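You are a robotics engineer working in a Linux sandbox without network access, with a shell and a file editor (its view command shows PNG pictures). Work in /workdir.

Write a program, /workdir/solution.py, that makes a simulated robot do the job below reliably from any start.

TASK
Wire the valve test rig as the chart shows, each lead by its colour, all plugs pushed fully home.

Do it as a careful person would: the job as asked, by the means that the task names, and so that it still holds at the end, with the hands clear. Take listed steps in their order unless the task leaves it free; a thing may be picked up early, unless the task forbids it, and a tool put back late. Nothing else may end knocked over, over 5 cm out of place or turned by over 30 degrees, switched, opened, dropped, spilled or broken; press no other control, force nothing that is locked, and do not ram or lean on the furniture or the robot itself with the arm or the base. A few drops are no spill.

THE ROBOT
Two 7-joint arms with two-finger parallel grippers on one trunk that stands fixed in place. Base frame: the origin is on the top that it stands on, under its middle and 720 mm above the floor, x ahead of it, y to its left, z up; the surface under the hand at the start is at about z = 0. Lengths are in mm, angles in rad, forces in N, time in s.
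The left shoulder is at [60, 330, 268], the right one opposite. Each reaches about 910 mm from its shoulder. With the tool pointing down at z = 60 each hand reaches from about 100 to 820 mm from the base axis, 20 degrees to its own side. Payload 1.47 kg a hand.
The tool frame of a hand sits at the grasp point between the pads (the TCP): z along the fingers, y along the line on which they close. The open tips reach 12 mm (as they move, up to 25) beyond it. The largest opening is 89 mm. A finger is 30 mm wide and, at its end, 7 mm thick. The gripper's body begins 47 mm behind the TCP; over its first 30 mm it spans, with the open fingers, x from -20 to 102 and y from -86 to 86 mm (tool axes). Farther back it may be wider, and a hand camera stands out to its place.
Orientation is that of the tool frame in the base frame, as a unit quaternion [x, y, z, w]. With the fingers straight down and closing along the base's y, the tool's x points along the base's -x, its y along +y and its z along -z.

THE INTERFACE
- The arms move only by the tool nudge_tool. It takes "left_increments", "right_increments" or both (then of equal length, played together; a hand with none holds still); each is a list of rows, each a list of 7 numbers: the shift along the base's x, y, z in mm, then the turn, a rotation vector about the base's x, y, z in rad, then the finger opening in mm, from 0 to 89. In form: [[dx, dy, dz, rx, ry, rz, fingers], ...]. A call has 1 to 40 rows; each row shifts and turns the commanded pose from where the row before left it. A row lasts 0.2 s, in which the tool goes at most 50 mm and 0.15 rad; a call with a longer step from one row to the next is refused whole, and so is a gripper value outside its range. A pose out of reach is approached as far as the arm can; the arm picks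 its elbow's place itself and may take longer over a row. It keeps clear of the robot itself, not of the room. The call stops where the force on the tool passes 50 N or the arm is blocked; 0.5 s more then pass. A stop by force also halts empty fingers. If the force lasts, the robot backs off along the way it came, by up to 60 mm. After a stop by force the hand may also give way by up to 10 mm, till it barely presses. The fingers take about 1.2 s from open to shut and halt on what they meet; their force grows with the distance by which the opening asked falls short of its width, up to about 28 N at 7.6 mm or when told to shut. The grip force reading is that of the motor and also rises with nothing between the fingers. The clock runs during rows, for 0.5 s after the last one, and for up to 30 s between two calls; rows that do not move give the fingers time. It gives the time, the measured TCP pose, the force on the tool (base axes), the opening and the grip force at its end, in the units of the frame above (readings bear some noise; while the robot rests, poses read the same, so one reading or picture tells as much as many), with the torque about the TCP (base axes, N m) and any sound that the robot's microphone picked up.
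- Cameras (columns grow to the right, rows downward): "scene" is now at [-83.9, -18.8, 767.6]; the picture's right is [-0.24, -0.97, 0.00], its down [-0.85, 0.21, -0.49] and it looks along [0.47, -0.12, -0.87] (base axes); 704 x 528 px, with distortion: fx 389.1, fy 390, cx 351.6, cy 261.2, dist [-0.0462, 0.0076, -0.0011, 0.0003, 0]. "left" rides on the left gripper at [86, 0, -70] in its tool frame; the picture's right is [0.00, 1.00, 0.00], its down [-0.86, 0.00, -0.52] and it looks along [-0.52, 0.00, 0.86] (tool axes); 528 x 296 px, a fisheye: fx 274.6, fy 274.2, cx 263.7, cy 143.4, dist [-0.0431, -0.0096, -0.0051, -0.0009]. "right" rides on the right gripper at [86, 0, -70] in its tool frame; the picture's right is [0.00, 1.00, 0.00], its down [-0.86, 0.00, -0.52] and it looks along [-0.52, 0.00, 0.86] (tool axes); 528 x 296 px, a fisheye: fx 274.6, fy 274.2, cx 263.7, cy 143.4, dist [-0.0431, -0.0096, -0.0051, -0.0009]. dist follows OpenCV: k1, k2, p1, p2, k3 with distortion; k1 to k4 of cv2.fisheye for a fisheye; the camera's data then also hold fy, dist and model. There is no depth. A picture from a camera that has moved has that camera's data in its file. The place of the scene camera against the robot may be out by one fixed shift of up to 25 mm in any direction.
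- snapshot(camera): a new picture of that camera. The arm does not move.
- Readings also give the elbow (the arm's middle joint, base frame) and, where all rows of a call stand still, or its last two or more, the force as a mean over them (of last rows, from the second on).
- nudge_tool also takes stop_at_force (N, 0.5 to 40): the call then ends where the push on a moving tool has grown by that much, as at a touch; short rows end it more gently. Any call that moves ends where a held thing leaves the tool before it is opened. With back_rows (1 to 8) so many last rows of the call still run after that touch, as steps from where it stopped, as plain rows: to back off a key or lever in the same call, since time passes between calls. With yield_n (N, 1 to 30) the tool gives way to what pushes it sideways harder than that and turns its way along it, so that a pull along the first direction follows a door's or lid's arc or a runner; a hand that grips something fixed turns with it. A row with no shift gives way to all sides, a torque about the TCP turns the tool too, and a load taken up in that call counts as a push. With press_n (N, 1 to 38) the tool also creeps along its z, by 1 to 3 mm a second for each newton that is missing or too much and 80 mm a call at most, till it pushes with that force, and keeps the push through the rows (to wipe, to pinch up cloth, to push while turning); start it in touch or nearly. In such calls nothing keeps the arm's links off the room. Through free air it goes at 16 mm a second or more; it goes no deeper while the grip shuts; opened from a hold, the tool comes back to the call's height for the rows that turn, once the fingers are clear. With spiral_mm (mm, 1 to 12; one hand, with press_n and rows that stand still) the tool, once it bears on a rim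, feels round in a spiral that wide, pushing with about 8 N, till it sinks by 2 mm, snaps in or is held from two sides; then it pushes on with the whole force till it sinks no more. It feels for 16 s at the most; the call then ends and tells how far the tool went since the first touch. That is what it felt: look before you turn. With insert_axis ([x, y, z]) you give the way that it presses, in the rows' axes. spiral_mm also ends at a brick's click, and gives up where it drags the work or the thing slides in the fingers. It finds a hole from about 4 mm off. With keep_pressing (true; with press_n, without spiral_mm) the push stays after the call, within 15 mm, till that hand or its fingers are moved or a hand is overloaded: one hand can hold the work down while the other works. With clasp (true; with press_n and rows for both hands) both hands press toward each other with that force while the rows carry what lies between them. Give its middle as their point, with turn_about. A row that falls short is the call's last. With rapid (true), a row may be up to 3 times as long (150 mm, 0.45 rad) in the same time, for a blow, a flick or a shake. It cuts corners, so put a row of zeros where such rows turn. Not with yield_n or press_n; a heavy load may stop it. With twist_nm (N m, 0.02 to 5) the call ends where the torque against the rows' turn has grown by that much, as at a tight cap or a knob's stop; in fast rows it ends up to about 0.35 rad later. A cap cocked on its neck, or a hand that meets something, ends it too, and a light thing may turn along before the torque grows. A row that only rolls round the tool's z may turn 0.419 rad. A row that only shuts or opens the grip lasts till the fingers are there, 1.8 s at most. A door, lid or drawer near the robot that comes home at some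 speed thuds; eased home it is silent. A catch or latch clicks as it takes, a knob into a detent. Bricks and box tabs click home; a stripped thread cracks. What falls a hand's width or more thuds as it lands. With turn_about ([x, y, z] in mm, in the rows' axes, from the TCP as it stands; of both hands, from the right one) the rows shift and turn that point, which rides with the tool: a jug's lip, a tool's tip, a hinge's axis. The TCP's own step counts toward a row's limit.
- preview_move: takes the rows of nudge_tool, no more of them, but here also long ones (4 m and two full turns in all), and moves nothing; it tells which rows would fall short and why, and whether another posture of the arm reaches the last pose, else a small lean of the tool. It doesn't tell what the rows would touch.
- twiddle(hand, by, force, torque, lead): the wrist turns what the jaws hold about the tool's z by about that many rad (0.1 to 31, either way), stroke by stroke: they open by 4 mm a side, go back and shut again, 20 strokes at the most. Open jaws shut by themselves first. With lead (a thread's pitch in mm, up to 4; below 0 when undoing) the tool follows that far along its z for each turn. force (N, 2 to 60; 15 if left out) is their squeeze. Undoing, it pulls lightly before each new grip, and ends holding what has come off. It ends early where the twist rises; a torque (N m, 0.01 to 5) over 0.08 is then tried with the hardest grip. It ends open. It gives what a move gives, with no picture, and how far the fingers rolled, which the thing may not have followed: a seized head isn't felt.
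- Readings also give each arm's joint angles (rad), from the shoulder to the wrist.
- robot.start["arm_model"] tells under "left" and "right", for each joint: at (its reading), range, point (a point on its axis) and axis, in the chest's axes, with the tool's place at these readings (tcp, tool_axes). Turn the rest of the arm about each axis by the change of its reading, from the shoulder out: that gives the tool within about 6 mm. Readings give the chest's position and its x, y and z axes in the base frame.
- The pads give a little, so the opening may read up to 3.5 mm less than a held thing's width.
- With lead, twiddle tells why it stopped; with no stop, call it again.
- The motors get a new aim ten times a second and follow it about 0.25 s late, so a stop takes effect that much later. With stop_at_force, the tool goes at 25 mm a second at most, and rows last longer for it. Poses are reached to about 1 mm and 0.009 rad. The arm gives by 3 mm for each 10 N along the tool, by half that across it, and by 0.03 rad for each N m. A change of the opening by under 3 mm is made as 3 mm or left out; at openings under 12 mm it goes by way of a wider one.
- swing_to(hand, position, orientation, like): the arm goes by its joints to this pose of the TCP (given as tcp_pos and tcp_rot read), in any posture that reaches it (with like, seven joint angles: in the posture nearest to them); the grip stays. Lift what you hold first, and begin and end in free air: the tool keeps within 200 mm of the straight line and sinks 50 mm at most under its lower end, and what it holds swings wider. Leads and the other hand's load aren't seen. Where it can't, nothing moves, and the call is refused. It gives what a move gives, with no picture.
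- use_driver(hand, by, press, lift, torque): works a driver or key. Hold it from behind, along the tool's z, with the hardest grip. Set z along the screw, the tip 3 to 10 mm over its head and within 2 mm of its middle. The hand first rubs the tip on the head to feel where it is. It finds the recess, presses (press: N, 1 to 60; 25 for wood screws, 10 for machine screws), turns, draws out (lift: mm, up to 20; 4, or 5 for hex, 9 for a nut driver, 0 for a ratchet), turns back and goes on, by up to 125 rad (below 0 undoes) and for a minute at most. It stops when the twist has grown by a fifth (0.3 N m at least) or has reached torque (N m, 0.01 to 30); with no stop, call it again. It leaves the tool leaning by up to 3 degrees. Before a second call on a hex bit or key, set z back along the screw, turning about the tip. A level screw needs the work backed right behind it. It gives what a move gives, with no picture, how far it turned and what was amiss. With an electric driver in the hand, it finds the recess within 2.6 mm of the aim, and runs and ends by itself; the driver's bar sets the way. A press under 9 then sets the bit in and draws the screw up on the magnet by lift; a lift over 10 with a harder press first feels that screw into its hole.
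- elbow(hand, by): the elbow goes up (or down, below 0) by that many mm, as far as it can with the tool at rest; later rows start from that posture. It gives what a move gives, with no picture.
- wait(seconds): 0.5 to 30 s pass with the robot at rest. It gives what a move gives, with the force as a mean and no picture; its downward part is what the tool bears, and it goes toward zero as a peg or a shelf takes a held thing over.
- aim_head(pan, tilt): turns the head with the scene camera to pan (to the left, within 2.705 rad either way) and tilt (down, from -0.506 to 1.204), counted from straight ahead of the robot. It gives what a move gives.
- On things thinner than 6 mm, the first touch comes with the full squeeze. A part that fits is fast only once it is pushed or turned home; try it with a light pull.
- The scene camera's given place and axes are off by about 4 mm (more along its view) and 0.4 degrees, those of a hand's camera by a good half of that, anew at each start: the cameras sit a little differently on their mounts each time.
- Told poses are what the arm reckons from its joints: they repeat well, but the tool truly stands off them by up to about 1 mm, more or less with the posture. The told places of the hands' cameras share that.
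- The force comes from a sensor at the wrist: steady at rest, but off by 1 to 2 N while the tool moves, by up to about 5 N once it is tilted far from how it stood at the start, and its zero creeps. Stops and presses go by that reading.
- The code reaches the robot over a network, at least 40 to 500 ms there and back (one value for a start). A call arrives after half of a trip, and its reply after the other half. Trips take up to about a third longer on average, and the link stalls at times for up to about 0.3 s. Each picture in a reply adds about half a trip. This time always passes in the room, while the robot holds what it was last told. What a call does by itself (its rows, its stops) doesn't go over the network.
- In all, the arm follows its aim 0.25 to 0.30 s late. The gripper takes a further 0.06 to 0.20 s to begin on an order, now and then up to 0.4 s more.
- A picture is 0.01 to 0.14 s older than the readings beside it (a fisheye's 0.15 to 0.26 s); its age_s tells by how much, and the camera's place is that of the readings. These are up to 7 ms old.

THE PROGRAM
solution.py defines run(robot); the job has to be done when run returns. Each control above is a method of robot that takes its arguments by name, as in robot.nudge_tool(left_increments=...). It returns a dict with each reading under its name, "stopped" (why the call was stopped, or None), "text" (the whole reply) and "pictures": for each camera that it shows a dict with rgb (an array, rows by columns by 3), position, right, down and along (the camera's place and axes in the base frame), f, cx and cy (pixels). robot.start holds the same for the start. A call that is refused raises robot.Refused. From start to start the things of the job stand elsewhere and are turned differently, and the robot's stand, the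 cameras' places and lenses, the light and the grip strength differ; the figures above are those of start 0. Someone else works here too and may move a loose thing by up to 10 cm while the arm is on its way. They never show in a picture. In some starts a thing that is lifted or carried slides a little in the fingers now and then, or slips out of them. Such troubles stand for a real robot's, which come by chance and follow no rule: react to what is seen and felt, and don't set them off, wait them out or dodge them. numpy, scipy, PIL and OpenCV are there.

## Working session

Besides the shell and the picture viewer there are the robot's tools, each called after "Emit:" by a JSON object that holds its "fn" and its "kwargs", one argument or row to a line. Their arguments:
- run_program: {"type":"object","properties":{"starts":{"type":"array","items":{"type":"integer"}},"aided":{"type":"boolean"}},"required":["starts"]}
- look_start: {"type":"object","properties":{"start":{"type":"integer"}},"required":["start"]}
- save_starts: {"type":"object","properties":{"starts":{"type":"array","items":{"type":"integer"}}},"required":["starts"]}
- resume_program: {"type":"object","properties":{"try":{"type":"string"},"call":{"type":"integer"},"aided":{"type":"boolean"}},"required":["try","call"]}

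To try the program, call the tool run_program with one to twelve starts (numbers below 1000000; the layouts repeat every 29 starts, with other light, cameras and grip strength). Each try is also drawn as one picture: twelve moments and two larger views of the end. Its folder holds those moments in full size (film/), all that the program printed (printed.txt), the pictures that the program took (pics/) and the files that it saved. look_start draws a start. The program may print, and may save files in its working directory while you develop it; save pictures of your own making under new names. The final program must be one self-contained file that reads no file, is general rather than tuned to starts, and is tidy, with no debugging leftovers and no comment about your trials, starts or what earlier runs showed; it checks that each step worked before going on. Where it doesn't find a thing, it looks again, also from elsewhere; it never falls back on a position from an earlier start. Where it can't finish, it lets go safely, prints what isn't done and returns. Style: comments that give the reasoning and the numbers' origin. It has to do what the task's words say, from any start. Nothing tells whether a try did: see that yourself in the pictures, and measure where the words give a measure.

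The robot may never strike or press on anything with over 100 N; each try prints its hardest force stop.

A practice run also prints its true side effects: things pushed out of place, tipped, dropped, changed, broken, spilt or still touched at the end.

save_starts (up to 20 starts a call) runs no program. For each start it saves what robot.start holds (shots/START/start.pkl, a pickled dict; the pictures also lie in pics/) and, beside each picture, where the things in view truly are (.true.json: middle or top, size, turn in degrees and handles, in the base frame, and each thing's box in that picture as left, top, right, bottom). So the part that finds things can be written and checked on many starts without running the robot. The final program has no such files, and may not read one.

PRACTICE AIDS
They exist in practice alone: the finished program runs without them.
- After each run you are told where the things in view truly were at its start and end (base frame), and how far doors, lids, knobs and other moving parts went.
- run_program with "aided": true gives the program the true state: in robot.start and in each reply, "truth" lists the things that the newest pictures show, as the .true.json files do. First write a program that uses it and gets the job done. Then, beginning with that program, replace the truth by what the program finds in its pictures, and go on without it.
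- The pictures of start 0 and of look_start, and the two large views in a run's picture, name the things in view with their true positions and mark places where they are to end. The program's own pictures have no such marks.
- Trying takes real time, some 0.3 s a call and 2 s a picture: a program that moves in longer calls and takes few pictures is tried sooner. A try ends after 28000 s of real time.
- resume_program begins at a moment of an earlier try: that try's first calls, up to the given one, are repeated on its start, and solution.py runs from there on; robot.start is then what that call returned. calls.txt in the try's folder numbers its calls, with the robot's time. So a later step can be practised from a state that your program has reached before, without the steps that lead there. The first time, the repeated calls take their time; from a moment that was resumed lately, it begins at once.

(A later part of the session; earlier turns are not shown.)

```bash
cd /workdir && cat src/a_base.py src/g_arm.py src/z_debug.py; cat dev.py blk.sh t41.py t51.py mkresume.py
```

```text
"""Wires the valve test rig as its chart shows.

The rig is found by its coloured sockets, and each hand camera is calibrated on its own fingers.
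Then the work goes in rounds: both arms stand back, the three cameras survey the mat, and one arm
makes one move. It picks up a plug and pushes it into its socket until it snaps, or it first tows
the lead to where the plug can be gripped. Each move is checked by sight and by feel. One that
fails is undone, and the next survey decides anew. Last, every plug is inspected from close by.

Lengths are in mm, angles in rad and forces in N. The sizes of the rig, the leads and the robot's
parts were measured in camera pictures. Where the rig and the leads are is always seen afresh.
"""
from contextlib import suppress
from functools import cached_property, lru_cache
from itertools import islice, permutations, product

import cv2
import numpy as np
from scipy import ndimage, optimize, sparse
from scipy.sparse import csgraph
from scipy.spatial.distance import cdist
from scipy.spatial.transform import Rotation

HANDS = ("left", "right")
SIDE = {"left": 1.0, "right": -1.0}
X, Y, Z = np.eye(3)


def vec(*values):
    return np.array(values, float)


def unit(v):
    return v / np.linalg.norm(v, axis=-1, keepdims=True)


def wrap(angle):
    return (angle + np.pi) % (2 * np.pi) - np.pi


def turn(axis, angle):
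    """Rotation matrix about a unit axis; a stack of them for an array of angles."""
    return Rotation.from_rotvec(np.multiply.outer(angle, axis)).as_matrix()


def heading(yaw):
    return vec(np.cos(yaw), np.sin(yaw), 0.0)


def box_distance(points, boxes):
    """Distance to the nearest of several boxes, each given by its low and high corner."""
    gaps = (points[..., k, None] - np.clip(points[..., k, None], *boxes[:, :, k].T) for k in range(3))
    return np.sqrt(sum(gap ** 2 for gap in gaps).min(-1))


def behind_boxes(points, eye, boxes):
    """Whether any box stands between the eye and each point."""
    share = (boxes - points[:, None, None]) / (eye - points + 1e-9)[:, None, None]
    return (np.maximum(share.min(2).max(2), 0) < np.minimum(share.max(2).min(2), 1)).any(1)


def segment_distance(points, a, b):
    along = np.clip(((points - a) * (b - a)).sum(-1) / (((b - a) ** 2).sum(-1) + 1e-9), 0, 1)
    return np.linalg.norm(points - a - along[..., None] * (b - a), axis=-1)


def tool_axes(yaw, tilt, roll=0.0):
    """Tool frame for a plug that points along yaw: the fingers close across it and lean
    forward by tilt, the camera is behind it, and roll leans the hand about the plug."""
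    return turn(Z, yaw) @ turn(X, roll) @ turn(Y, -tilt) @ np.diag([-1.0, 1.0, -1.0])


# ---------------------------------------------------------------------------- kinematics

# Link offsets with all joints at zero, read off robot.start["arm_model"]. The joints turn
# about z, y, z, y, z, y, z; on the left arm the z joints count the other way.
UPPER_ARM = vec(52.5, 0.0, 293.0)
FOREARM = vec(-77.5, 0.0, 342.5)
WRIST_TO_TCP = vec(-76.0, 0.0, 246.9)
# The joints' ranges, from the same source.
JOINT_LOW = vec(-3.054, -2.024, -3.054, -0.052, -3.054, -1.658, -3.054)
JOINT_HIGH = vec(3.054, 2.059, 3.054, 3.159, 3.054, 3.106, 3.054)


def shoulder(hand):
    return vec(60.0, 330.0 * SIDE[hand], 268.0)


def forward(hand, joints):
    """Elbow, wrist, TCP and tool axes for rows of seven joint angles."""
    q = np.atleast_2d(joints) * np.where(np.arange(7) % 2, 1.0, -SIDE[hand])
    frame = turn(Z, q[:, 0]) @ turn(Y, q[:, 1]) @ turn(Z, q[:, 2])
    elbow = shoulder(hand) + frame @ UPPER_ARM
    frame = frame @ turn(Y, q[:, 3])
    wrist = elbow + frame @ FOREARM
    frame = frame @ turn(Z, q[:, 4]) @ turn(Y, q[:, 5])
    return elbow, wrist, wrist + frame @ WRIST_TO_TCP, frame @ turn(Z, q[:, 6] + np.pi)


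def postures(hand, tcp, axes, step=0.05):
    """All postures that reach a pose, sampled over the last joint. That joint fixes the wrist
    point, the wrist's distance fixes the elbow's bend, and the arm then swivels about the
    shoulder-wrist line until the axes of joints 5 and 6 are square."""
    sign = -SIDE[hand]
    q7 = np.arange(-2.95, 2.951, step)
    frame6 = axes @ turn(Z, -np.pi - sign * q7)
    line = tcp - frame6 @ WRIST_TO_TCP - shoulder(hand)
    a, b = np.linalg.norm(UPPER_ARM), np.linalg.norm(FOREARM)
    cos_bend = ((line ** 2).sum(1) - a * a - b * b) / (2 * a * b)
    q4 = (np.arccos(np.clip(cos_bend, -1, 1)) + np.arctan2(UPPER_ARM[0], UPPER_ARM[2])
          - np.arctan2(FOREARM[0], FOREARM[2]))
    bend = turn(Y, q4)
    along, local = unit(line), unit(UPPER_ARM + bend @ FOREARM)
    normal = np.cross(local, Y)
    axis5, axis6 = bend[:, :, 2], frame6[:, :, 1]
    lengthwise = (axis6 * along).sum(1)
    e1 = unit(axis6 - lengthwise[:, None] * along)
    cos_swivel = (-(axis5 * local).sum(1) * lengthwise
                  / ((axis5 * normal).sum(1) * (axis6 * e1).sum(1)))
    solvable = (abs(cos_bend) < 1) & (abs(cos_swivel) < 1)
    sin_swivel = np.sqrt(np.clip(1 - cos_swivel ** 2, 0, 1))
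    found = []
    for way in (1, -1):
        n = cos_swivel[:, None] * e1 + way * sin_swivel[:, None] * np.cross(along, e1)
        frame3 = (np.stack([along, np.cross(n, along), n], 2)
                  @ np.stack([local, np.broadcast_to(Y, local.shape), normal], 1))
        rest = (frame3 @ bend).transpose(0, 2, 1) @ frame6
        for lean in (1, -1):
            q = np.stack([sign * np.arctan2(lean * frame3[:, 1, 2], lean * frame3[:, 0, 2]),
                          lean * np.arccos(np.clip(frame3[:, 2, 2], -1, 1)),
                          sign * np.arctan2(lean * frame3[:, 2, 1], -lean * frame3[:, 2, 0]),
                          q4,
                          sign * np.arctan2(-rest[:, 0, 1], rest[:, 1, 1]),
                          np.arctan2(-rest[:, 2, 0], rest[:, 2, 2]),
                          q7], 1)
            found.append(q[solvable & ((q > JOINT_LOW + 0.04) & (q < JOINT_HIGH - 0.04)).all(1)])
    return np.concatenate(found)


# -------------------------------------------------------------------------------- an arm

class Setback(Exception):
    """A step did not work. The job goes on from a new look at the table."""


class NoRoom(Setback):
    """A plug cannot be handled where it lies."""


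class Snag(Setback):
    """The lead in the hand pulls on something."""


class Arm:
    """An arm with its gripper and camera, and its latest readings."""

    def __init__(self, robot, hand):
        self.robot, self.hand, self.side = robot, hand, SIDE[hand]
        self.read(robot.start)
        self.mount = np.zeros(3)            # correction of the camera's place
        self.aim_error = np.zeros(3)        # how far off it found the sockets so far
        self.grip = 89.0                    # the opening asked
        self.home = self.joints             # where it rests while the other arm works
        self.trail = []                     # the postures that it swung from since it left home
        self.free_force = self.force        # the reading in the air over its latest grip
        self.taken_at = 0                   # the trail's length when it last gripped something

    def read(self, reply):
        self.tcp, self.force, self.joints = (
            vec(*reply[f"{self.hand}_{name}"]) for name in ("tcp_pos", "force", "joint angles"))
        self.axes = Rotation.from_quat(reply[self.hand + "_tcp_rot"]).as_matrix()
        self.opening, self.stopped = reply[self.hand + "_opening"], reply.get("stopped") or ""
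        self.heard = str(reply.get("heard"))

    def bearing(self, point):
        x, y, _ = point - shoulder(self.hand)
        return np.arctan2(y, x)

    @property
    def pose(self):
        yaw, roll, tilt = Rotation.from_matrix(self.axes * (-1, 1, -1)).as_euler("ZXY")
        return np.r_[self.tcp, yaw, -tilt, roll]

    @property
    def loaded(self):
        """Whether the fingers were told to shut and something keeps them apart."""
        return self.grip == SHUT and self.opening > 1.5

    def nudge(self, shift=(0, 0, 0), spin=(0, 0, 0), step=25.0, still=0, **options):
        """Shifts and turns the commanded pose in rows of about step mm."""
        count = min(int(max(np.linalg.norm(shift) / step, np.linalg.norm(spin) / 0.12)) + 1, 36)
        row = (np.r_[shift, spin] / count).tolist()
        rows = [row + [self.grip]] * count + [[0.0] * 6 + [self.grip]] * still
        self.read(self.robot.nudge_tool(**{self.hand + "_increments": rows}, **options))
        if self.stopped and not options:
            raise Setback(f"the {self.hand} arm was {self.stopped}")

    def spin_to(self, pose):
        return Rotation.from_matrix(tool_axes(*pose[3:]) @ self.axes.T).as_rotvec()

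    def go(self, pose, **options):
        self.nudge(pose[:3] - self.tcp, self.spin_to(pose), **options)

    def set_grip(self, opening):
        if opening != self.grip:
            self.grip = opening
            self.nudge()

    def check_slack(self):
        """A lead that trails freely pulls with less than 2 N, and a plug may come out at 5 N."""
        if self.loaded and np.linalg.norm(self.force - self.free_force) > 3.5:
            raise Snag("the lead snagged")

    def swing(self, joints, wary=True):
        """Goes straight by its joints, in parts short enough for the robot to keep to them. With
        a lead it goes 25 mm at a time, since a taut one pulls harder by 1 N a millimetre."""
        parts = abs((joints - self.joints) * (1, 1, 1, 1, 1, 1, 0.6)).max() / 0.8
        if wary and self.loaded:
            parts = max(parts, np.linalg.norm(forward(self.hand, joints)[2] - self.tcp) / 25)
        for part in np.linspace(self.joints, joints, int(parts) + 2)[1:]:
            tcp, axes = (rows[0] for rows in forward(self.hand, part)[2:])
            self.trail.append(self.joints)
            try:
                self.read(self.robot.swing_to(
                    hand=self.hand, position=tcp.tolist(), like=part.tolist(),
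                    orientation=Rotation.from_matrix(axes).as_quat().tolist()))
            except self.robot.Refused:      # a straight move may pass nearer to the robot itself
                self.nudge(tcp - self.tcp, Rotation.from_matrix(axes @ self.axes.T).as_rotvec())
            if wary:
                self.check_slack()
            off = self.joints - part
            if abs(part[1]) < 0.25:         # with the upper arm upright, joints 1 and 3 are as one
                off[0] = off[2] = off[0] + off[2]
            if self.stopped or np.linalg.norm(self.tcp - tcp) > 15 or abs(off).max() > 0.7:
                raise Setback(f"the {self.hand} arm was held up")

    def retrace(self, length):
        """Goes back the way it came, till its trail is that short."""
        while len(self.trail) > length:
            before = self.trail[:-1]
            try:
                self.swing(self.trail[-1], wary=False)
            finally:
                self.trail = before

    def view(self, picture):
        return View(picture, self.mount, (self.tcp, self.axes, self.opening))

    def look(self):
        """A picture from the hand, after a pause: it is older than the readings that place it."""
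        self.nudge()
        return self.view(self.robot.snapshot(camera=self.hand)["pictures"][self.hand])


# ---- development only: a logging wrapper
import pickle as _pk, sys as _sys, traceback as _tb
np.set_printoptions(precision=1, suppress=True, linewidth=220)
_LOG = open('log.txt', 'w')
_print = print
def log(*a): _print(*a, file=_LOG, flush=True)
def print(*a): _print(*a); log('PRINT', *a)
class _Proxy:
    def __init__(s, robot):
        s._r, s.start, s.Refused, s.n, s.meta, s.last, s.job, s.states = robot, robot.start, robot.Refused, 0, [], robot.start, None, {}
    def __getattr__(s, name):
        def call(**kw):
            f = _sys._getframe(1); who = []
            while f and len(who) < 2:
                if isinstance(f.f_locals.get('self'), Job): who.append(f.f_code.co_name); s.job = f.f_locals['self']
                f = f.f_back
            who = '<'.join(who); s.n += 1
            try: r = getattr(s._r, name)(**kw)
            except s.Refused as e:
                s.n -= 1; log(s.n, who, name, 'REFUSED', str(e)[:150], ','.join('%.2f' % v for v in kw.get('like', ()))); raise
            if name == 'snapshot':
                c = kw['camera']; p = r['pictures'][c]
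                s.meta.append(dict(n=s.n, who=who, cam=c, pic={k: v for k, v in p.items() if k != 'rgb'}, truth=r.get('truth'),
                                   r={k: v for k, v in s.last.items() if k.startswith(c)}))
                log(s.n, who, 'snap', c); return r
            s.last = r
            h = kw.get('hand') or ('left' if 'left_increments' in kw else 'right')
            opts = ''.join(f' {k[:4]}' for k in kw if k in ('stop_at_force', 'spiral_mm'))
            rows = kw.get(h + '_increments'); cmd = np.sum(rows, 0)[:3] if rows else ''
            e = Rotation.from_matrix(Rotation.from_quat(r[h + '_tcp_rot']).as_matrix() * (-1, 1, -1)).as_euler('ZXY', degrees=True)
            q = vec(*r[h + '_joint angles']); o = HANDS[h == 'left']; gap = ''
            if s.job and s.job.rig: gap = 'gap %.0f q4 %.2f q7 %.2f' % (arm_gap(s.job.rig, h, q, vec(*r[o + '_joint angles']))[0], q[3], q[6]) + ' Q ' + ','.join('%.2f' % v for v in q)
            log(s.n, f"t{r['time']:.0f}", who, h[0], name[:5] + opts, cmd, '->', np.array(r[h + '_tcp_pos']), e, 'F', np.array(r[h + '_force']),
                'M', np.round(100 * np.array(r[h + '_moment'])).astype(int), 'op', r[h + '_opening'], 'g', r[h + '_grasp_force'], gap, 'HEARD ' + str(r['heard']) if r.get('heard') else '', (r.get('stopped') or '')[:90])
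            return r
        return call
def _state(job):
    return dict(rig=(*job.rig.origin[:2], job.rig.yaw), scene=job.scene_mount, left=job.arms[0].mount, right=job.arms[1].mount,
                aim=[a.aim_error.copy() for a in job.arms], home=[a.home.copy() for a in job.arms], ends=[{k: (list(v) if k == 'tried' else v if k != 'plug' or v is None else (v.colour, v.centre, v.axis, v.fit)) for k, v in vars(e).items() if k != 'mate'} for e in job.ends])
def _restore(job, st):
    job.rig, job.scene_mount = Rig(*st['rig']), st['scene']
    for a, e, q in zip(job.arms, st['aim'], st['home']): a.mount, a.aim_error, a.grip, a.home = st[a.hand], e.copy(), OPEN, q
    for e, d in zip(job.ends, st['ends']):
        vars(e).update(d); e.plug = d['plug'] and Plug(*d['plug'])
    job.rig.boxes = np.array([*FIXTURES, *(e.box for e in job.ends if e.seated)])
_run, _survey, _prepare = run, Job.survey, Job.prepare
def _s(job, *a, **k):
    n = job.robot.n; job.robot.states[n] = _state(job)
    _survey(job, *a, **k)
    log('SURVEY', n, *[f"{e.name.replace('VALVE ', 'V').replace(' ', '')}:" + ('none' if not e.loose else '(%.0f,%.0f,%.0f|%.2f)' % (*job.rig.from_base(e.plug.centre)[:2], np.degrees(e.plug.yaw), e.plug.fit)) for e in job.to_do()])
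def _wrap(name):
    inner = getattr(Job, name)
    def outer(job, end, arm, *a, **k):
        log('DO', job.robot.n, name, arm.hand, end.name, 'socket', job.rig.socket(end.name), 'aim', arm.aim_error, *[np.r_[job.rig.from_base(p[:3]), np.degrees(p[3:])] for p in a if isinstance(p, np.ndarray)], *['BODY' for p in a if isinstance(p, Body)]); return inner(job, end, arm, *a, **k)
    setattr(Job, name, outer)
for _n in ('connect', 'tow', 'press'): _wrap(_n)
def _p(job):
    if 'RESUME' in globals(): _restore(job, _pk.loads(RESUME))
    else: _prepare(job)
    log('RIG', job.rig.origin, np.degrees(job.rig.yaw), job.scene_mount, [a.mount for a in job.arms])
    job.robot.info = _state(job)
_lh = looks_home
def looks_home(rig, view, end):
    r = _lh(rig, view, end); log('INSPECT', end.name, r); return r
Job.survey, Job.prepare = _s, _p
def run(robot):
    p = _Proxy(robot); p.info = None
    try: _run(p)
    except Exception: log(_tb.format_exc()); _print("CRASH", _tb.format_exc()[-150:])
    finally: _pk.dump(dict(meta=p.meta, info=p.info, states=p.states), open('meta.pkl', 'wb'))
ROUNDS = 38
import pickle,glob,json,sys,time
for f in sorted(glob.glob('/workdir/src/[a-w]_*.py')): exec(compile(open(f).read(),f,'exec'))
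np.set_printoptions(precision=2,suppress=True,linewidth=190)
def hand_of(r,h): return np.array(r[h+'_tcp_pos']),Rotation.from_quat(r[h+'_tcp_rot']).as_matrix(),r[h+'_opening']
def load12(s):
    D=pickle.load(open(f'/workdir/runs/012_start{s}/views.pkl','rb')); st=pickle.load(open(f'/workdir/shots/{s}/start.pkl','rb'))
    M={'scene':np.zeros(3)}
    for h in HANDS:
        M[h]=calibrate_mount([View(st['pictures'][h],hand=hand_of(st,h))]+[View(v['pic'],hand=hand_of(v['r'],h)) for v in D if v['cam']==h and v['tag']=='park'])
    V={(v['tag'],v['cam']):View(v['pic'],M[v['cam']],None if v['cam']=='scene' else hand_of(v['r'],v['cam'])) for v in D}
    T={(t['name'].split()[0],tuple(t['centre'])) for v in D for t in v['truth'] if 'plug' in t['name']}
    return V,M,T
def painted(v):
    p=v.paint
    im=p['red'][...,None]*vec(255,0,0)+p['teal'][...,None]*vec(0,200,255)+p['yellow'][...,None]*vec(255,255,0)+p['black'][...,None]*vec(255,255,255)+p['mat'][...,None]*vec(0,60,0)+(1-v.clear)[...,None]*vec(70,0,70)
    return np.clip(im,0,255).astype('u1')
def save(name,im): cv2.imwrite('/workdir/v/'+name,np.ascontiguousarray(im[...,::-1]))
def load_run(d):
    M=pickle.load(open(d+'/meta.pkl','rb')); fs=[f for f in sorted(glob.glob(d+'/pics/*.png'),key=lambda f:int(f.split('/')[-1].split('_')[0])) if '/000_' not in f]
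    info=M['info']; out={}
    for m,f in zip(M['meta'],fs):
        assert f.endswith(m['cam']+'.png'),(f,m['cam'])
        m['file']=f; out[m['n']]=m
    def view(n):
        m=out[n]; pic=dict(m['pic'],rgb=cv2.imread(m['file'])[...,::-1].copy())
        return View(pic,info[m['cam']],None if m['cam']=='scene' else hand_of(m['r'],m['cam']))
    return Rig(*info['rig']),out,view
def bright(im,g=.7): im=np.array(im,float); return (255*np.clip(im/np.percentile(im,99.7),0,1)**g).astype('u1')
def tile(ims,cols):
    ims=list(ims)
    while len(ims)%cols: ims.append(np.zeros_like(ims[0]))
    return np.vstack([np.hstack(ims[i:i+cols]) for i in range(0,len(ims),cols)])
def label(im,t): im=np.ascontiguousarray(im); cv2.putText(im,str(t),(3,13),0,.45,(255,255,0),1,cv2.LINE_AA); return im
def log_states(d):
    """(n, who, hand, pose, joints, other joints, line) of each motion"""
    import re
    out=[]; last={}
    for l in open(d+'/log.txt'):
        m=re.match(r'(\d+) t\d+ (\S+) ([lr]) .*-> \[([^\]]*)\] \[([^\]]*)\].* q4 (\S+) q7 (\S+)',l)
        if not m or 'aim_h' in l: continue
        h=HANDS[m[3]=='r']; p=np.array(m[4].split(),float); e=np.radians(np.array(m[5].split(),float)); pose=np.r_[p,e[0],-e[2],e[1]]
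        Q=postures(h,p,tool_axes(*pose[3:]),0.01); Q=Q[abs(Q[:,4])<2.2]
        if not len(Q): continue
        c=abs(Q[:,6]-float(m[7]))+abs(Q[:,3]-float(m[6]))+(0.02*abs(Q-last[h]).sum(1) if h in last else 0.02*abs(Q[:,[0,2,4]]).sum(1)); last[h]=Q[c.argmin()]
        out.append((int(m[1]),m[2],h,pose,last[h],last.get(HANDS[h=='left']),l))
    return out
class Stub:
    class Refused(Exception): pass
def restore(d,n):
    """the job of a run just after its survey at call n"""
    M=pickle.load(open(d+'/meta.pkl','rb')); st=M['states'][n]; rig,P,view=load_run(d)
    rb=Stub(); rb.start=pickle.load(open('/workdir/shots/0/start.pkl','rb')); job=Job(rb); job.rig,job.scene_mount=Rig(*st['rig']),st['scene']
    for e,x in zip(job.ends,st['ends']):
        vars(e).update({k:v for k,v in x.items() if k in vars(e)}); e.plug=x['plug'] and Plug(*x['plug'])
    job.rig.boxes=np.array([*FIXTURES,*(e.box for e in job.ends if e.seated)])
    for a,k in zip(job.arms,(2,3)):
        a.read({**rb.start,**P[n+2*k-1]['r']}); a.mount=st[a.hand]; a.grip=OPEN; a.aim_error=st['aim'][k-2]; a.home=st['home'][k-2]
    job.table=Table(job.rig,[view(n+k) for k in (1,3,5)])
    for c in RADIUS: match_plugs(job.table,[e for e in job.ends if e.colour==c])
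    return job
def end_of(job,name): return [e for e in job.ends if e.name==name][0]
def top_view(rig,v,x0=-330,x1=20,y0=-560,y1=560,s=2):
    P=rig.to_base(grid(np.arange(x1,x0,-s),np.arange(y1,y0,-s),[3])); im=sample(np.asarray(v.picture['rgb']),v.project(P)); return im.reshape(len(np.arange(x1,x0,-s)),-1,3)
def story(d,upto=10**6,pick=None,cols=2,name='a.png'):
    rig,M,view=load_run(d); L=[l for l in open(d+'/log.txt') if l.startswith(('SURVEY','DO'))]; ims=[]
    for l,nx in zip(L,L[1:]+['']):
        if l.startswith('SURVEY') and int(l.split()[1])<=upto:
            n=int(l.split()[1]); ims.append(label(bright(top_view(rig,view(n+1))),f"{n} "+(nx.split(' socket')[0].split(' ',2)[2] if nx.startswith('DO') else '')))
    save(name,tile(ims if pick is None else [ims[k] for k in pick],cols))
#!/bin/bash
# blk.sh RUN N [pattern] : the log block of one action
awk "/^DO $2 /{f=1} /^SURVEY/{f=0} f" runs/$1/log.txt | grep -E "${3:-.}" | sed -E 's/ Q [-0-9.,]+//; s/ t[0-9]+ / /; s/\[ +/[/g; s/  +/ /g; s/stopped in row [0-9]+ \((left|right) hand\)/STOP/' | cut -c1-${W:-170}
exec(open('dev.py').read())
ims=[]
for a in sys.argv[1:]:
    if '_' in a: rig,M,view=load_run('runs/'+a); tag=a[9:]; continue
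    n=int(a); ims.append(label(cv2.resize(bright(view(n).picture['rgb']),(528,296)),f"{tag}: {n} {M[n]['who']}"))
save('a.png',tile(ims,3))
exec(open('dev.py').read())
def diag(run,n,name):
    job=restore('runs/'+run,n); end=end_of(job,name); plug,mate,table=end.plug,end.mate,job.table; rig=job.rig
    print('==',run,n,name,rig.from_base(plug.centre),np.degrees(plug.yaw),'grip gap %.0f'%hand_gap(rig,plug.grip(0,socket_tilt(name))),'grips',any(job.grips(end,plug)),'tows',any(job.tows(end)))
    course=table.course(plug,mate.plug.tail if mate.plug else rig.socket(mate.name)); arc=np.r_[0,np.linalg.norm(np.diff(course,axis=0),axis=1).cumsum()]; room=table.room(plug,course)
    for back in (20,38,58,80,105,135,170,210):
        f,c,r=course[np.searchsorted(arc,back+vec(-14,0,14)).clip(0,len(arc)-1)]; st=Stretch(end.colour,c,unit(f-r))
        g=max(hand_gap(rig,g,st.opening(g)) for way in (0,np.pi) for t,s in PINCHES for g in [st.grip(st.yaw+way+s,t)])
        print('  ',back,rig.from_base(c)[:2].round(),'yaw %.0f room %.0f cover %.1f best gap %.0f pinches %d'%(np.degrees(st.yaw),room[table.index(np.array([f,c,r]))].min(),table.cover(end.colour)[table.index(c)],g,len(job.pinches(st))),'arc %.0f'%arc[-1])
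if __name__=='__main__':
    a=sys.argv[1:]
    for k in range(0,len(a),3): diag(a[k],int(a[k+1]),a[k+2])
import pickle,sys
st=pickle.load(open(f'runs/{sys.argv[1]}/meta.pkl','rb'))['states'][int(sys.argv[2])]
open('solution.py','a').write(f"\nRESUME = {pickle.dumps(st)!r}\n")
```

```bash
cd /workdir && cat src/c_rig.py src/d_plug.py
```

```text
# ------------------------------------------------------------------------------- the rig

# Sockets by their labels, as (place along the rig from the controller's middle, to the left;
# colour). Neighbours in one housing are 45 mm apart.
SOCKETS = {
    "LIGHT POWER": (315.0, "teal"), "VALVE A DRIVE": (227.5, "black"),
    "VALVE A HEAT": (182.5, "red"), "HEAT A": (112.5, "red"), "LIGHT": (67.5, "teal"),
    "DRIVE A": (22.5, "black"), "HEAT B": (-22.5, "red"), "DRIVE B": (-67.5, "black"),
    "TRIGGER": (-112.5, "yellow"), "VALVE B HEAT": (-182.5, "red"),
    "VALVE B DRIVE": (-227.5, "black"), "CAMERA TRIGGER": (-315.0, "yellow"),
}
# The chart: controller socket, and the unit's port that its lead goes to.
CHART = (("DRIVE A", "VALVE A DRIVE"), ("DRIVE B", "VALVE B DRIVE"), ("HEAT A", "VALVE A HEAT"),
         ("HEAT B", "VALVE B HEAT"), ("LIGHT", "LIGHT POWER"), ("TRIGGER", "CAMERA TRIGGER"))
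SOCKET_HEIGHT, DISC_RADIUS = 40.0, 11.0

# Fixed things as boxes (low corner, high corner) in the rig's frame.
FIXTURES = np.array([
    [[-13, -385, 0], [110, 385, 2]],         # base plate, lower than it is: it may be touched
    [[0, 280, 0], [60, 350, 88]],            # light
    [[0, 158, 0], [60, 252, 122]],           # valve A
    [[22, 168, 0], [50, 240, 190]],          # its syringe and knob
    [[0, -137, 0], [100, 137, 103]],         # controller
    [[0, -252, 0], [60, -158, 122]],         # valve B
    [[22, -242, 0], [50, -170, 190]],        # its syringe and knob
    [[0, -350, 0], [60, -280, 130]],         # camera
    [[110, -215, 0], [300, 215, 500]],       # chart
    [[290, -900, 0], [900, 900, 2000]],      # wall behind
    [[-900, -900, 0], [900, -595, 2000]],    # wall on the right
    [[-300, 640, 0], [300, 1200, 60]],       # work on the next bench
    [[-60, 740, 0], [300, 1200, 400]],       # its chart
], float)
# The scene camera's mast in the base frame: foot, bracket and post.
MAST = np.array([[[-55, -52, 0], [52, 52, 85]], [[-130, -30, 80], [76, 30, 120]],
                 [[-130, -25, 120], [5, 25, 900]]], float)


class Rig:
    """The rig's frame: origin on the table under the middle of the controller's face,
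    x into the sockets."""

    def __init__(self, x, y, yaw=0.0):
        self.origin, self.yaw, self.axes = vec(x, y, 0.0), yaw, turn(Z, yaw)
        self.inward = self.axes[:, 0]
        self.boxes = FIXTURES       # the seated plugs join these

    def to_base(self, points):
        return self.origin + np.asarray(points, float) @ self.axes.T

    def from_base(self, points):
        return (points - self.origin) @ self.axes

    def socket(self, name):
        return self.to_base([0.0, SOCKETS[name][0], SOCKET_HEIGHT])

    def gap(self, points):
        """Distance from points to the nearest fixed thing."""
        return np.minimum(box_distance(self.from_base(points), self.boxes), box_distance(points, MAST))

    def in_sight(self, view, points):
        """False where a fixed thing stands before a point."""
        return ~(behind_boxes(points, view.position, MAST[:2])
                 | behind_boxes(self.from_base(points), self.from_base(view.position), self.boxes))


def disc_contrast(view, places, edge):
    """For rows of (x, y, z, yaw) of the rig: the summed contrast of the eight coloured socket
    discs, between rings that run edge mm inside and outside their rims."""
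    angle = np.arange(12) * np.pi / 6
    ring = np.multiply.outer([DISC_RADIUS - edge, DISC_RADIUS + edge],
                             [np.cos(angle), np.sin(angle)]).transpose(1, 0, 2)
    x, y, z, yaw = places.T[:, :, None, None]
    total = 0
    for offset, colour in SOCKETS.values():
        if colour != "black":
            along = offset + ring[0]
            points = np.stack([x - along * np.sin(yaw), y + along * np.cos(yaw),
                               z + SOCKET_HEIGHT + ring[1]], -1)
            shade = view.shade(colour, points).mean(-1)
            total = total + shade[:, 0] - shade[:, 1]
    return total


def find_rig(views, near=None):
    """The rig that fits the socket discs in these views best, or None if few of them fit."""
    def fit(edge):
        return lambda places: sum(disc_contrast(view, np.insert(places, 2, 0, 1), edge)
                                  for view in views)

    if near is None:        # wherever the arms could work on it, in steps of half a disc's radius
        places = grid(np.arange(300, 520, 5), np.arange(-340, 260, 5), [0])
    else:
        places = grid(*[np.arange(-45, 46, 3)] * 2, [0]) + np.r_[near.origin[:2], near.yaw]
    best, score = climb(fit(4), places[fit(4)(places).argmax()], (2, 2, 0.015), 2)
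    if score < 1.8:         # a disc that shows well counts nearly 1
        return None
    return Rig(*climb(fit(1.5), best, (1, 1, 0.006))[0])


def scene_mount(picture, rig):
    """The shift of the scene camera's place that puts the socket discs where the rig is. The
    search covers the 25 mm by which that place may be out, and the error of its axes."""
    view = View(picture)

    def fit(edge):
        return lambda places: disc_contrast(view, np.insert(places, 3, rig.yaw, 1), edge)

    places = rig.origin + grid(*[np.arange(-36, 37, 4)] * 3)
    seen = climb(fit(2.5), places[fit(4)(places).argmax()], (2, 2, 2), 3)[0]
    return (rig.origin - seen) @ view.axes


# ------------------------------------------------------------------------------ the plugs

# A plug is a black cone, a round body and a pin, of these lengths and radii. Its place is the
# middle of the body.
CONE, BODY = 10.0, 28.0
RADIUS = {"red": 7.0, "teal": 7.0, "yellow": 7.0, "black": 8.0}
PIN = {"red": 10.0, "teal": 14.0, "yellow": 14.0, "black": 30.0}
CABLE_RADIUS = 3.0
OPEN, SHUT = 24.0, 0.0      # at OPEN the fingers fit between sockets 45 mm apart
CORNER = vec(15.0, 0.0, 24.9)       # the fingertips' rear corner, lowest when the hand leans
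GRIP_BACK = 19.5                    # it goes this far behind the body's middle, which leaves
#                                     4 mm of the body before the fingers


def grip_pose(point, yaw, tilt, roll=0.0):
    """The hand's pose with the fingertips' lowest corner on the table at a point."""
    return np.r_[point * (1, 1, 0) - tool_axes(yaw, tilt, roll) @ CORNER, yaw, tilt, roll]


def fingertips(pose):
    return pose[:3] + tool_axes(*pose[3:]) @ CORNER


class Piece:
    """A round part of a lead that the fingers can take."""

    def __init__(self, colour, centre, axis, fit=1.0):
        self.colour, self.centre, self.axis, self.fit = colour, centre, axis, fit
        self.yaw = np.arctan2(axis[1], axis[0])


class Plug(Piece):
    @property
    def tail(self):
        """Where the cable begins."""
        return self.centre - (BODY / 2 + CONE) * self.axis

    def grip(self, yaw, tilt):
        """The pose that takes it, with the hand turned as nearly to yaw as may be."""
        return grip_pose(self.centre - GRIP_BACK * self.axis, yaw + wrap(self.yaw - yaw), tilt)

    def opening(self, grip):
        return OPEN

    def fills(self, opening):
        """Whether shut fingers that stand this far apart hold its body, and nothing with it."""
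        return abs(opening - 2 * RADIUS[self.colour]) < 1.5

    def find_again(self, view, reach):
        """The same plug in a close view, or None."""
        shifts = np.arange(-reach, reach + 1, 3)
        near = [seen for seen in find_plugs(view, self.colour, self.centre + grid(shifts, shifts, [0]))
                if seen.axis @ self.axis > 0.8]
        return max(near, default=None,
                   key=lambda seen: seen.fit - np.linalg.norm(seen.centre - self.centre) / 100)

    def covered(self, view, along, aside):
        """How many points of a grid round the plug a close view shows some lead on."""
        points = self.centre * (1, 1, 0) + grid(along, aside, [CABLE_RADIUS]) @ turn(Z, self.yaw).T
        return (np.max([view.shade(colour, points) for colour in RADIUS], 0) > 0.6).sum()

    def pinned(self, view):
        """Whether a lead lies across its front."""
        along, aside = np.arange(4, BODY / 2 + PIN[self.colour], 2), RADIUS[self.colour] + vec(3.5, 5.5)
        return all(self.covered(view, along, side * aside) > 1 for side in (1, -1))

    def landings(self, view):
        """Where the fingers have room to come down, as the distance ahead of the grip and their
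        opening: open beside the plug, or nearly shut beyond its pin. The points tested lie
        under the fingertips, which are 7 mm thick."""
        beside = np.arange(RADIUS[self.colour] + 3.5, 18, 2)
        places = [(ahead, OPEN, beside) for ahead in (0, 12, 24, 36)]
        places.append((GRIP_BACK + BODY / 2 + PIN[self.colour] + 5, 4.0, np.arange(1, 10, 2)))
        return [(ahead, opening) for ahead, opening, aside in places[:1 if self.pinned(view) else None]
                if self.covered(view, ahead + np.arange(-19, 4, 2), np.r_[-aside, aside]) <= 4]


class Stretch(Piece):
    """As much of a cable as the fingers are wide."""

    def grip(self, yaw, tilt):
        """The pose that takes it. An upright hand has its fingertips' whole edge at the cable, and
        must turn along it. A leaning hand pinches with their corners, and may stand askew."""
        if tilt < 0.3:
            yaw += wrap(2 * (self.yaw - yaw)) / 2
        return grip_pose(self.centre - 1.6 / np.tan(tilt) * heading(yaw), yaw, tilt)

    def opening(self, grip):
        """5 mm of play on each side, and more for a cable that runs askew between the fingers."""
        return 17 + 12 * abs(np.sin(grip[3] - self.yaw))

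    def fills(self, opening):
        return 1.5 < opening < 12       # the pads give round something so thin; two may come along

    def find_again(self, view, reach):
        """The same cable in a close view, or None: its colour in a line, and none beside it."""
        def placed(aside, twist):
            across = np.cross(Z, self.axis)
            return self.centre + np.multiply.outer(aside, across), turn(Z, twist) @ self.axis

        def fit(places):
            centre, axis = placed(*places.T)
            line = centre[:, None] + np.arange(-12, 13, 4)[:, None] * axis[:, None]
            shade = [view.shade(self.colour, line + aside * np.cross(Z, axis)[:, None]).mean(1)
                     for aside in (-5.5, -1.8, 1.8, 5.5)]
            return np.dot([-0.4, 0.5, 0.5, -0.4], shade) - abs(places[:, 0]) / 150

        places = grid(np.arange(-reach, reach + 1), np.arange(-0.5, 0.51, 0.1))
        best, score = climb(fit, places[fit(places).argmax()], (0.4, 0.04), 2)
        return Stretch(self.colour, *placed(*best)) if score > 0.35 else None


class Body(Stretch):
    """A plug's body, pinched like a cable in order to move it. The fingers turn it straight."""

    def __init__(self, plug):
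        super().__init__(plug.colour, plug.centre - 6 * plug.axis, plug.axis)
        self.plug = plug

    def opening(self, grip):
        return 22 + 28 * abs(np.sin(grip[3] - self.yaw))

    def fills(self, opening):
        return 11 < opening < 22

    def find_again(self, view, reach):
        plug = self.plug.find_again(view, reach)
        return plug and Body(plug)


def plug_fit(view, colour, centre, axis, edge):
    """How well plugs with these rows of middles and axes fit a view: about 1 where the colour
    fills the body's outline to edge mm from its rim and ends there, with the cable behind."""
    r, half = RADIUS[colour], BODY / 2
    sight = unit(centre - view.position)
    across = np.cross(axis, sight)
    sine = np.maximum(np.linalg.norm(across, axis=-1, keepdims=True), 0.3)
    across, slant = across / sine, (axis * sight).sum(-1, keepdims=True) / sine

    def shade(along, aside, paint=colour):
        """Mean of a paint over points along the axis, on a line that runs aside of it."""
        along = np.broadcast_to(along, (len(centre), np.shape(along)[-1]))
        return view.shade(paint, (centre + aside * across)[:, None]
                          + along[..., None] * axis[:, None]).mean(1)

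    def bulge(aside):
        """Seen at a slant, the body's upper side lies this much farther along the axis."""
        return slant * np.sqrt(r * r - aside * aside)

    span, shoulder_line = np.linspace(-1, 1, 5) * (half - edge / sine), r - 1.3
    inside = np.array([shade(span + bulge(t), t) for t in (edge - r, 0, r - edge)])
    beside = np.mean([shade([-11, -4, 4, 11], t) for t in (-r - edge, r + edge)], 0)
    beyond = np.mean([shade(vec(-1, 1) * (half + abs(bulge(t)) + edge / sine), t)
                      for t in (-shoulder_line, shoulder_line)], 0)
    fit = (inside.mean(0) + inside.min(0)) / 2 - 0.8 * beside - 0.4 * beyond
    rear, front = (way * (half + np.maximum(way * bulge(0), 0)) for way in (-1, 1))
    cone = np.mean([shade(rear - vec(3, 6), t, "black") - shade(front + vec(3, 6), t, "black")
                    for t in (-2.5, 0, 2.5)], 0)
    cable = shade(-vec(28, 32, 36), 0, colour + " cable")
    pin = half + PIN[colour] * vec(0.35, 0.6, 0.85)
    pin = shade(pin, 0, "metal") - shade(-pin, 0, "metal")
    return 0.7 * fit + 0.1 * (cone + cable + pin)


def find_plugs(view, colour, spots):
    """The plugs of a colour that lie on the table at any of these spots, 3 mm apart. A plug in
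    plain view fits with 0.7 or more, and one with a cable across it with about 0.5."""
    def fit(edge):
        def score(places):
            x, y, yaw = places.T
            return plug_fit(view, colour, np.c_[x, y, 0 * x + RADIUS[colour]],
                            np.c_[np.cos(yaw), np.sin(yaw), 0 * x], edge)
        return score

    spots = spots * (1, 1, 0) + RADIUS[colour] * Z
    spots = spots[view.shade(colour, spots) > 0.5]
    yaws = np.arange(24) * np.pi / 12
    places = np.c_[np.repeat(spots[:, :2], len(yaws), 0), np.tile(yaws, len(spots))]
    scores = fit(2.6)(places) if len(places) else np.zeros(0)
    found = []
    while len(scores) and scores.max() > 0.3:
        place = places[scores.argmax()]
        scores[np.linalg.norm(places[:, :2] - place[:2], axis=1) < 13] = 0
        edge = np.clip(1.3 * view.pixel_size(np.r_[place[:2], 0]), 1.0, 2.6)
        (x, y, yaw), score = max((climb(fit(edge), place + flip * Z, (1.2, 1.2, 0.1))
                                  for flip in (0, np.pi)), key=lambda result: result[1])
        found.append(Plug(colour, vec(x, y, RADIUS[colour]), heading(yaw), score))
    # A plug has some mat round it, and two fits to the same patch of the picture are one plug.
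    kept = []
    for plug in sorted(found, key=lambda plug: -plug.fit):
        sight = unit(plug.centre - view.position)
        ring = plug.centre + 24 * turn(Z, yaws) @ X
        on_mat = view.shade("mat", ring).sum() > 0.15 * view.shows(ring).sum()
        if plug.fit > 0.42 and on_mat and not any(
                segment_distance(*[np.cross(point - other.centre, sight) for point in
                                   (plug.centre, other.tail, other.centre + 20 * other.axis)]) < 11
                for other in kept):
            kept.append(plug)
    return kept
```

```bash
cd /workdir && sed -n 350,385p src/h_job.py; cat src/f_leads.py
```

```text
                continue
            if not any(self.grips(end, rest)):
                useless.append(rest)
                continue
            for _, arm, grip in pinches:
                # The hand ends along the cable, so that little of the bend springs back.
                yaw = grip[3] + wrap(2 * (stretch.yaw - grip[3])) / 2 + turned
                drop = Stretch(end.colour, goal, heading(yaw)).grip(yaw, grip[4])
                if hand_gap(self.rig, drop) > 5 and self.way_in(
                        arm, self.hovering(grip) + self.tow_route(grip, drop)):
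                    yield arm, grip, stretch, drop

    def tow_route(self, grip, drop):
        """The hand draws away first, and turns where it has more room."""
        halfway = np.r_[(grip[:3] + drop[:3]) / 2, grip[3:]]
        return [self.raised(pose, LOW) for pose in (grip, halfway, drop)] + [drop]

    def buries(self, end):
        """About how many loose plugs an end's cable will lie on, once it is seated. It then runs
        from before the socket toward the far part of its old course, within 25 mm or so."""
        if end.plug is None or end.mate.plug is None:
            return 0
        x, y, _ = self.rig.from_base(0.3 * end.plug.centre + 0.7 * end.mate.plug.centre)
        near, far = self.rig.to_base([[-70, end.place, 7], [min(x, -150), y, 7]])
        far = near + 170 * unit(far - near)
        return sum(ramp(segment_distance(other.plug.centre, near, far), 55, 20)
                   for other in self.ends if other.loose and other not in (end, end.mate))

    def to_do(self):
        """Open ends in the order of work: the controller first, and no cable onto a loose plug.
        Else its sockets are filled from the outside in and the ports from the inside out, so
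        that no cable hangs before an empty socket."""
        return sorted((end for end in self.ends if not end.seated), key=lambda end: (
            len(end.tried) // 3, end.at_port, round(2 * self.buries(end)),
            abs(end.place) * (1 if end.at_port else -1)))



# ------------------------------------------------------------------------------ the leads

# The mat in the rig's frame, as a grid of spots 3 mm apart.
MAT_X, MAT_Y = np.arange(-435, 150, 3), np.arange(-588, 589, 3)
CABLE_SPAN = 305.0          # the tails lie this far apart with the cable still in waves


class End:
    """One end of a row of the chart: a socket, and the plug that belongs in it."""

    def __init__(self, name, at_port):
        self.name, self.at_port = name, at_port
        self.place, self.colour = SOCKETS[name]
        self.mate = None            # the other end of the lead
        self.plug = None            # where the plug was last seen
        self.loose = False          # the latest survey showed it on the table
        self.seated = False
        self.doubtful = False       # it was seated, but does not look so
        self.tugged = False         # a lead has snagged since it was seated
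        self.usual_fit = None       # how well it showed in its socket at first
        self.awkward = False        # it could not be gripped where it lies
        self.tried = []             # the grips with which it was tackled

    @property
    def box(self):
        """The room that the seated plug takes, in the rig's frame."""
        return vec(0, self.place, SOCKET_HEIGHT) + [[-BODY - CONE, -8, -8], [0, 8, 8]]


def seat_fit(rig, views, end):
    """How well some distant views show an end's plug in its socket."""
    centres = rig.socket(end.name) - np.outer(BODY / 2 + np.arange(-4, 5), rig.inward)
    axes = np.tile(rig.inward, (len(centres), 1))
    return np.mean([plug_fit(view, end.colour, centres, axes, 2.3) for view in views], 0).max()


def looks_home(rig, view, end):
    """Whether a close view from behind and above shows the rear of an end's plug within 3 mm of
    where it belongs. A coloured plug is marked there by its cone, a black one by its shoulders."""
    out, aside = grid(np.arange(-6, 16.1, 0.5), np.arange(-2, 3)).T
    rear = rig.socket(end.name) - np.outer(BODY + out, rig.inward) + np.outer(aside, rig.axes[:, 1])
    axes = [rig.inward, unit(np.cross(rig.inward, rear[0] - view.position))]

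    def shade(paint, along, half_width):
        return view.shade(paint, rear[:, None] + grid(along, (-half_width, half_width)) @ axes).mean(1)

    if end.colour == "black":
        fit = shade("black", (-1.5, 0.5, 2.5), 6.5) - shade("black", (-6.5, -8.5, -10.5), 6.5)
    else:
        fit = shade("black", np.arange(-7, 2, 2), 1.5) + (
            shade(end.colour, (7, 11, 15), 3) - shade("black", (6, 8, -13, -15), 1.5) - 1) / 2
    return fit.max() > 0.45 and out[fit.argmax()] <= 3


class Table:
    """What several views show on the mat: the loose plugs and the cables' courses."""

    def __init__(self, rig, views):
        self.rig, self.views = rig, views
        self.spots = rig.to_base(grid(MAT_X, MAT_Y, [CABLE_RADIUS]))
        self.covers, self.traces = {}, {}

    def index(self, points):
        """The numbers of the spots under some points."""
        x, y, _ = np.moveaxis(self.rig.from_base(points), -1, 0)
        return np.ravel_multi_index(np.round([(x - MAT_X[0]) / 3, (y - MAT_Y[0]) / 3]).astype(int),
                                    (len(MAT_X), len(MAT_Y)), mode="clip")

    def sees(self, view, plug):
        return view.shows(plug.centre) and self.rig.in_sight(view, plug.centre[None])[0]

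    def plugs(self, colour):
        """The loose plugs of a colour, the surest first. A near view counts for more. A find is
        doubted where a later, close view shows the place, and on the rig's plate, where the
        sockets look much the same."""
        found = []
        for count, view in enumerate(self.views, 1):
            for plug in find_plugs(view, colour, self.spots):
                if self.rig.gap(plug.centre) < RADIUS[colour] or any(
                        later.pixel_size(plug.centre) < 0.9 and self.sees(later, plug)
                        for later in self.views[count:]):
                    plug.fit -= 0.25
                if plug.fit > 0.3 and self.sees(view, plug):
                    found.append((plug.fit - view.pixel_size(plug.centre) / 15, plug))
        kept = []
        for _, plug in sorted(found, key=lambda entry: -entry[0]):
            if all(np.linalg.norm(plug.centre - other.centre) > (24 if plug.axis @ other.axis > 0.7
                                                                 else 15) for other in kept):
                kept.append(plug)
        return kept

    def cover(self, colour):
        """How surely a lead of this colour lies on each spot."""
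        if colour not in self.covers:
            cover = self.covers[colour] = np.zeros(len(self.spots))
            for view in self.views:
                shade = view.shade(colour + " cable", self.spots)
                hits = np.flatnonzero(shade > np.maximum(cover, 0.1))
                hits = hits[self.rig.in_sight(view, self.spots[hits])]
                cover[hits] = shade[hits]
        return self.covers[colour]

    def tolls(self, plug):
        """For each spot the cheapest way from a plug's tail, as its toll and the spot before.
        A step is nearly free along the plug's colour, and costs its length in mm elsewhere."""
        key = plug.colour, self.index(plug.tail)
        if key not in self.traces:
            toll = 0.03 + ramp(self.cover(plug.colour), 0.6, 0.1)
            index = np.arange(len(toll)).reshape(len(MAT_X), -1)
            a, b = (np.concatenate([part.ravel() for part in parts]) for parts in (
                (index[1:], index[:, 1:], index[1:, 1:], index[1:, :-1]),
                (index[:-1], index[:, :-1], index[:-1, :-1], index[:-1, 1:])))
            length = np.linalg.norm(self.spots[a] - self.spots[b], axis=1)
            graph = sparse.csr_matrix((length * (toll[a] + toll[b]) / 2, (a, b)), (len(toll),) * 2)
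            self.traces[key] = csgraph.dijkstra(graph, False, key[1], return_predecessors=True)
        return self.traces[key]

    def course(self, plug, goal):
        """The cable's likeliest course from a plug's tail to a point."""
        before, course = self.tolls(plug)[1], [self.index(goal)]
        while before[course[-1]] >= 0:
            course.append(before[course[-1]])
        return ndimage.gaussian_filter1d(self.spots[course[::-1]], 2, axis=0, mode="nearest")

    def room(self, plug, course):
        """For each spot the distance to anything but this plug and its cable."""
        def distance(marked):
            return 3 * ndimage.distance_transform_edt(~marked.reshape(len(MAT_X), -1)).ravel()

        own = np.zeros(len(self.spots), bool)
        own[self.index(course)] = True
        apart = np.minimum(distance(own), segment_distance(
            self.spots, plug.tail, plug.centre + 20 * plug.axis) - 6)
        others = [(self.cover(colour) > 0.5) & (apart > (12 if colour == plug.colour else 6))
                  for colour in RADIUS]
        return distance(np.any(others, 0))


def match_plugs(table, ends):
    """Tells the loose plugs of one colour to its open ends: by the cables that join them, by
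    where each end was last seen, and at first by nearness to the sockets. Where two leads touch,
    it helps that the plugs of one that has not been handled point away from each other."""
    wanted = [end for end in ends if not end.seated]
    plugs = table.plugs(ends[0].colour)[:len(wanted) + 1]

    def doubt(choice):
        """The cost of a choice. The fit counts most, unless the cable could not span a pair."""
        total, chosen = 0.0, {end: end.plug for end in ends}
        for end, plug in zip(wanted, choice):
            chosen[end] = plug
            if plug is None:
                total += 1.2
                continue
            total += np.linalg.norm(plug.centre - table.rig.socket(end.name)) / 600 - 3 * plug.fit
            if end.plug is not None and end.plug.fit > 0.5:
                total += min(np.linalg.norm(plug.centre - end.plug.centre) / 200, 1.0)
        for end in ends:
            a, b = chosen[end], chosen[end.mate]
            if end.at_port and a is not None and b is not None:
                total += min(table.tolls(a)[0][table.index(b.tail)] / 100, 1.2)
                total += 4.0 * (np.linalg.norm(a.tail - b.tail) > CABLE_SPAN + 45)
                if not (end.tried or end.mate.tried):
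                    total -= 0.6 * (a.axis - b.axis) @ unit(a.centre - b.centre)
        return total

    choices = dict.fromkeys(permutations(plugs + [None] * len(wanted), len(wanted)))
    for end, plug in zip(wanted, min(choices, key=doubt)):
        end.loose = plug is not None
        if end.loose:
            end.awkward &= end.plug is not None and np.linalg.norm(plug.centre - end.plug.centre) < 12
            end.plug = plug
```

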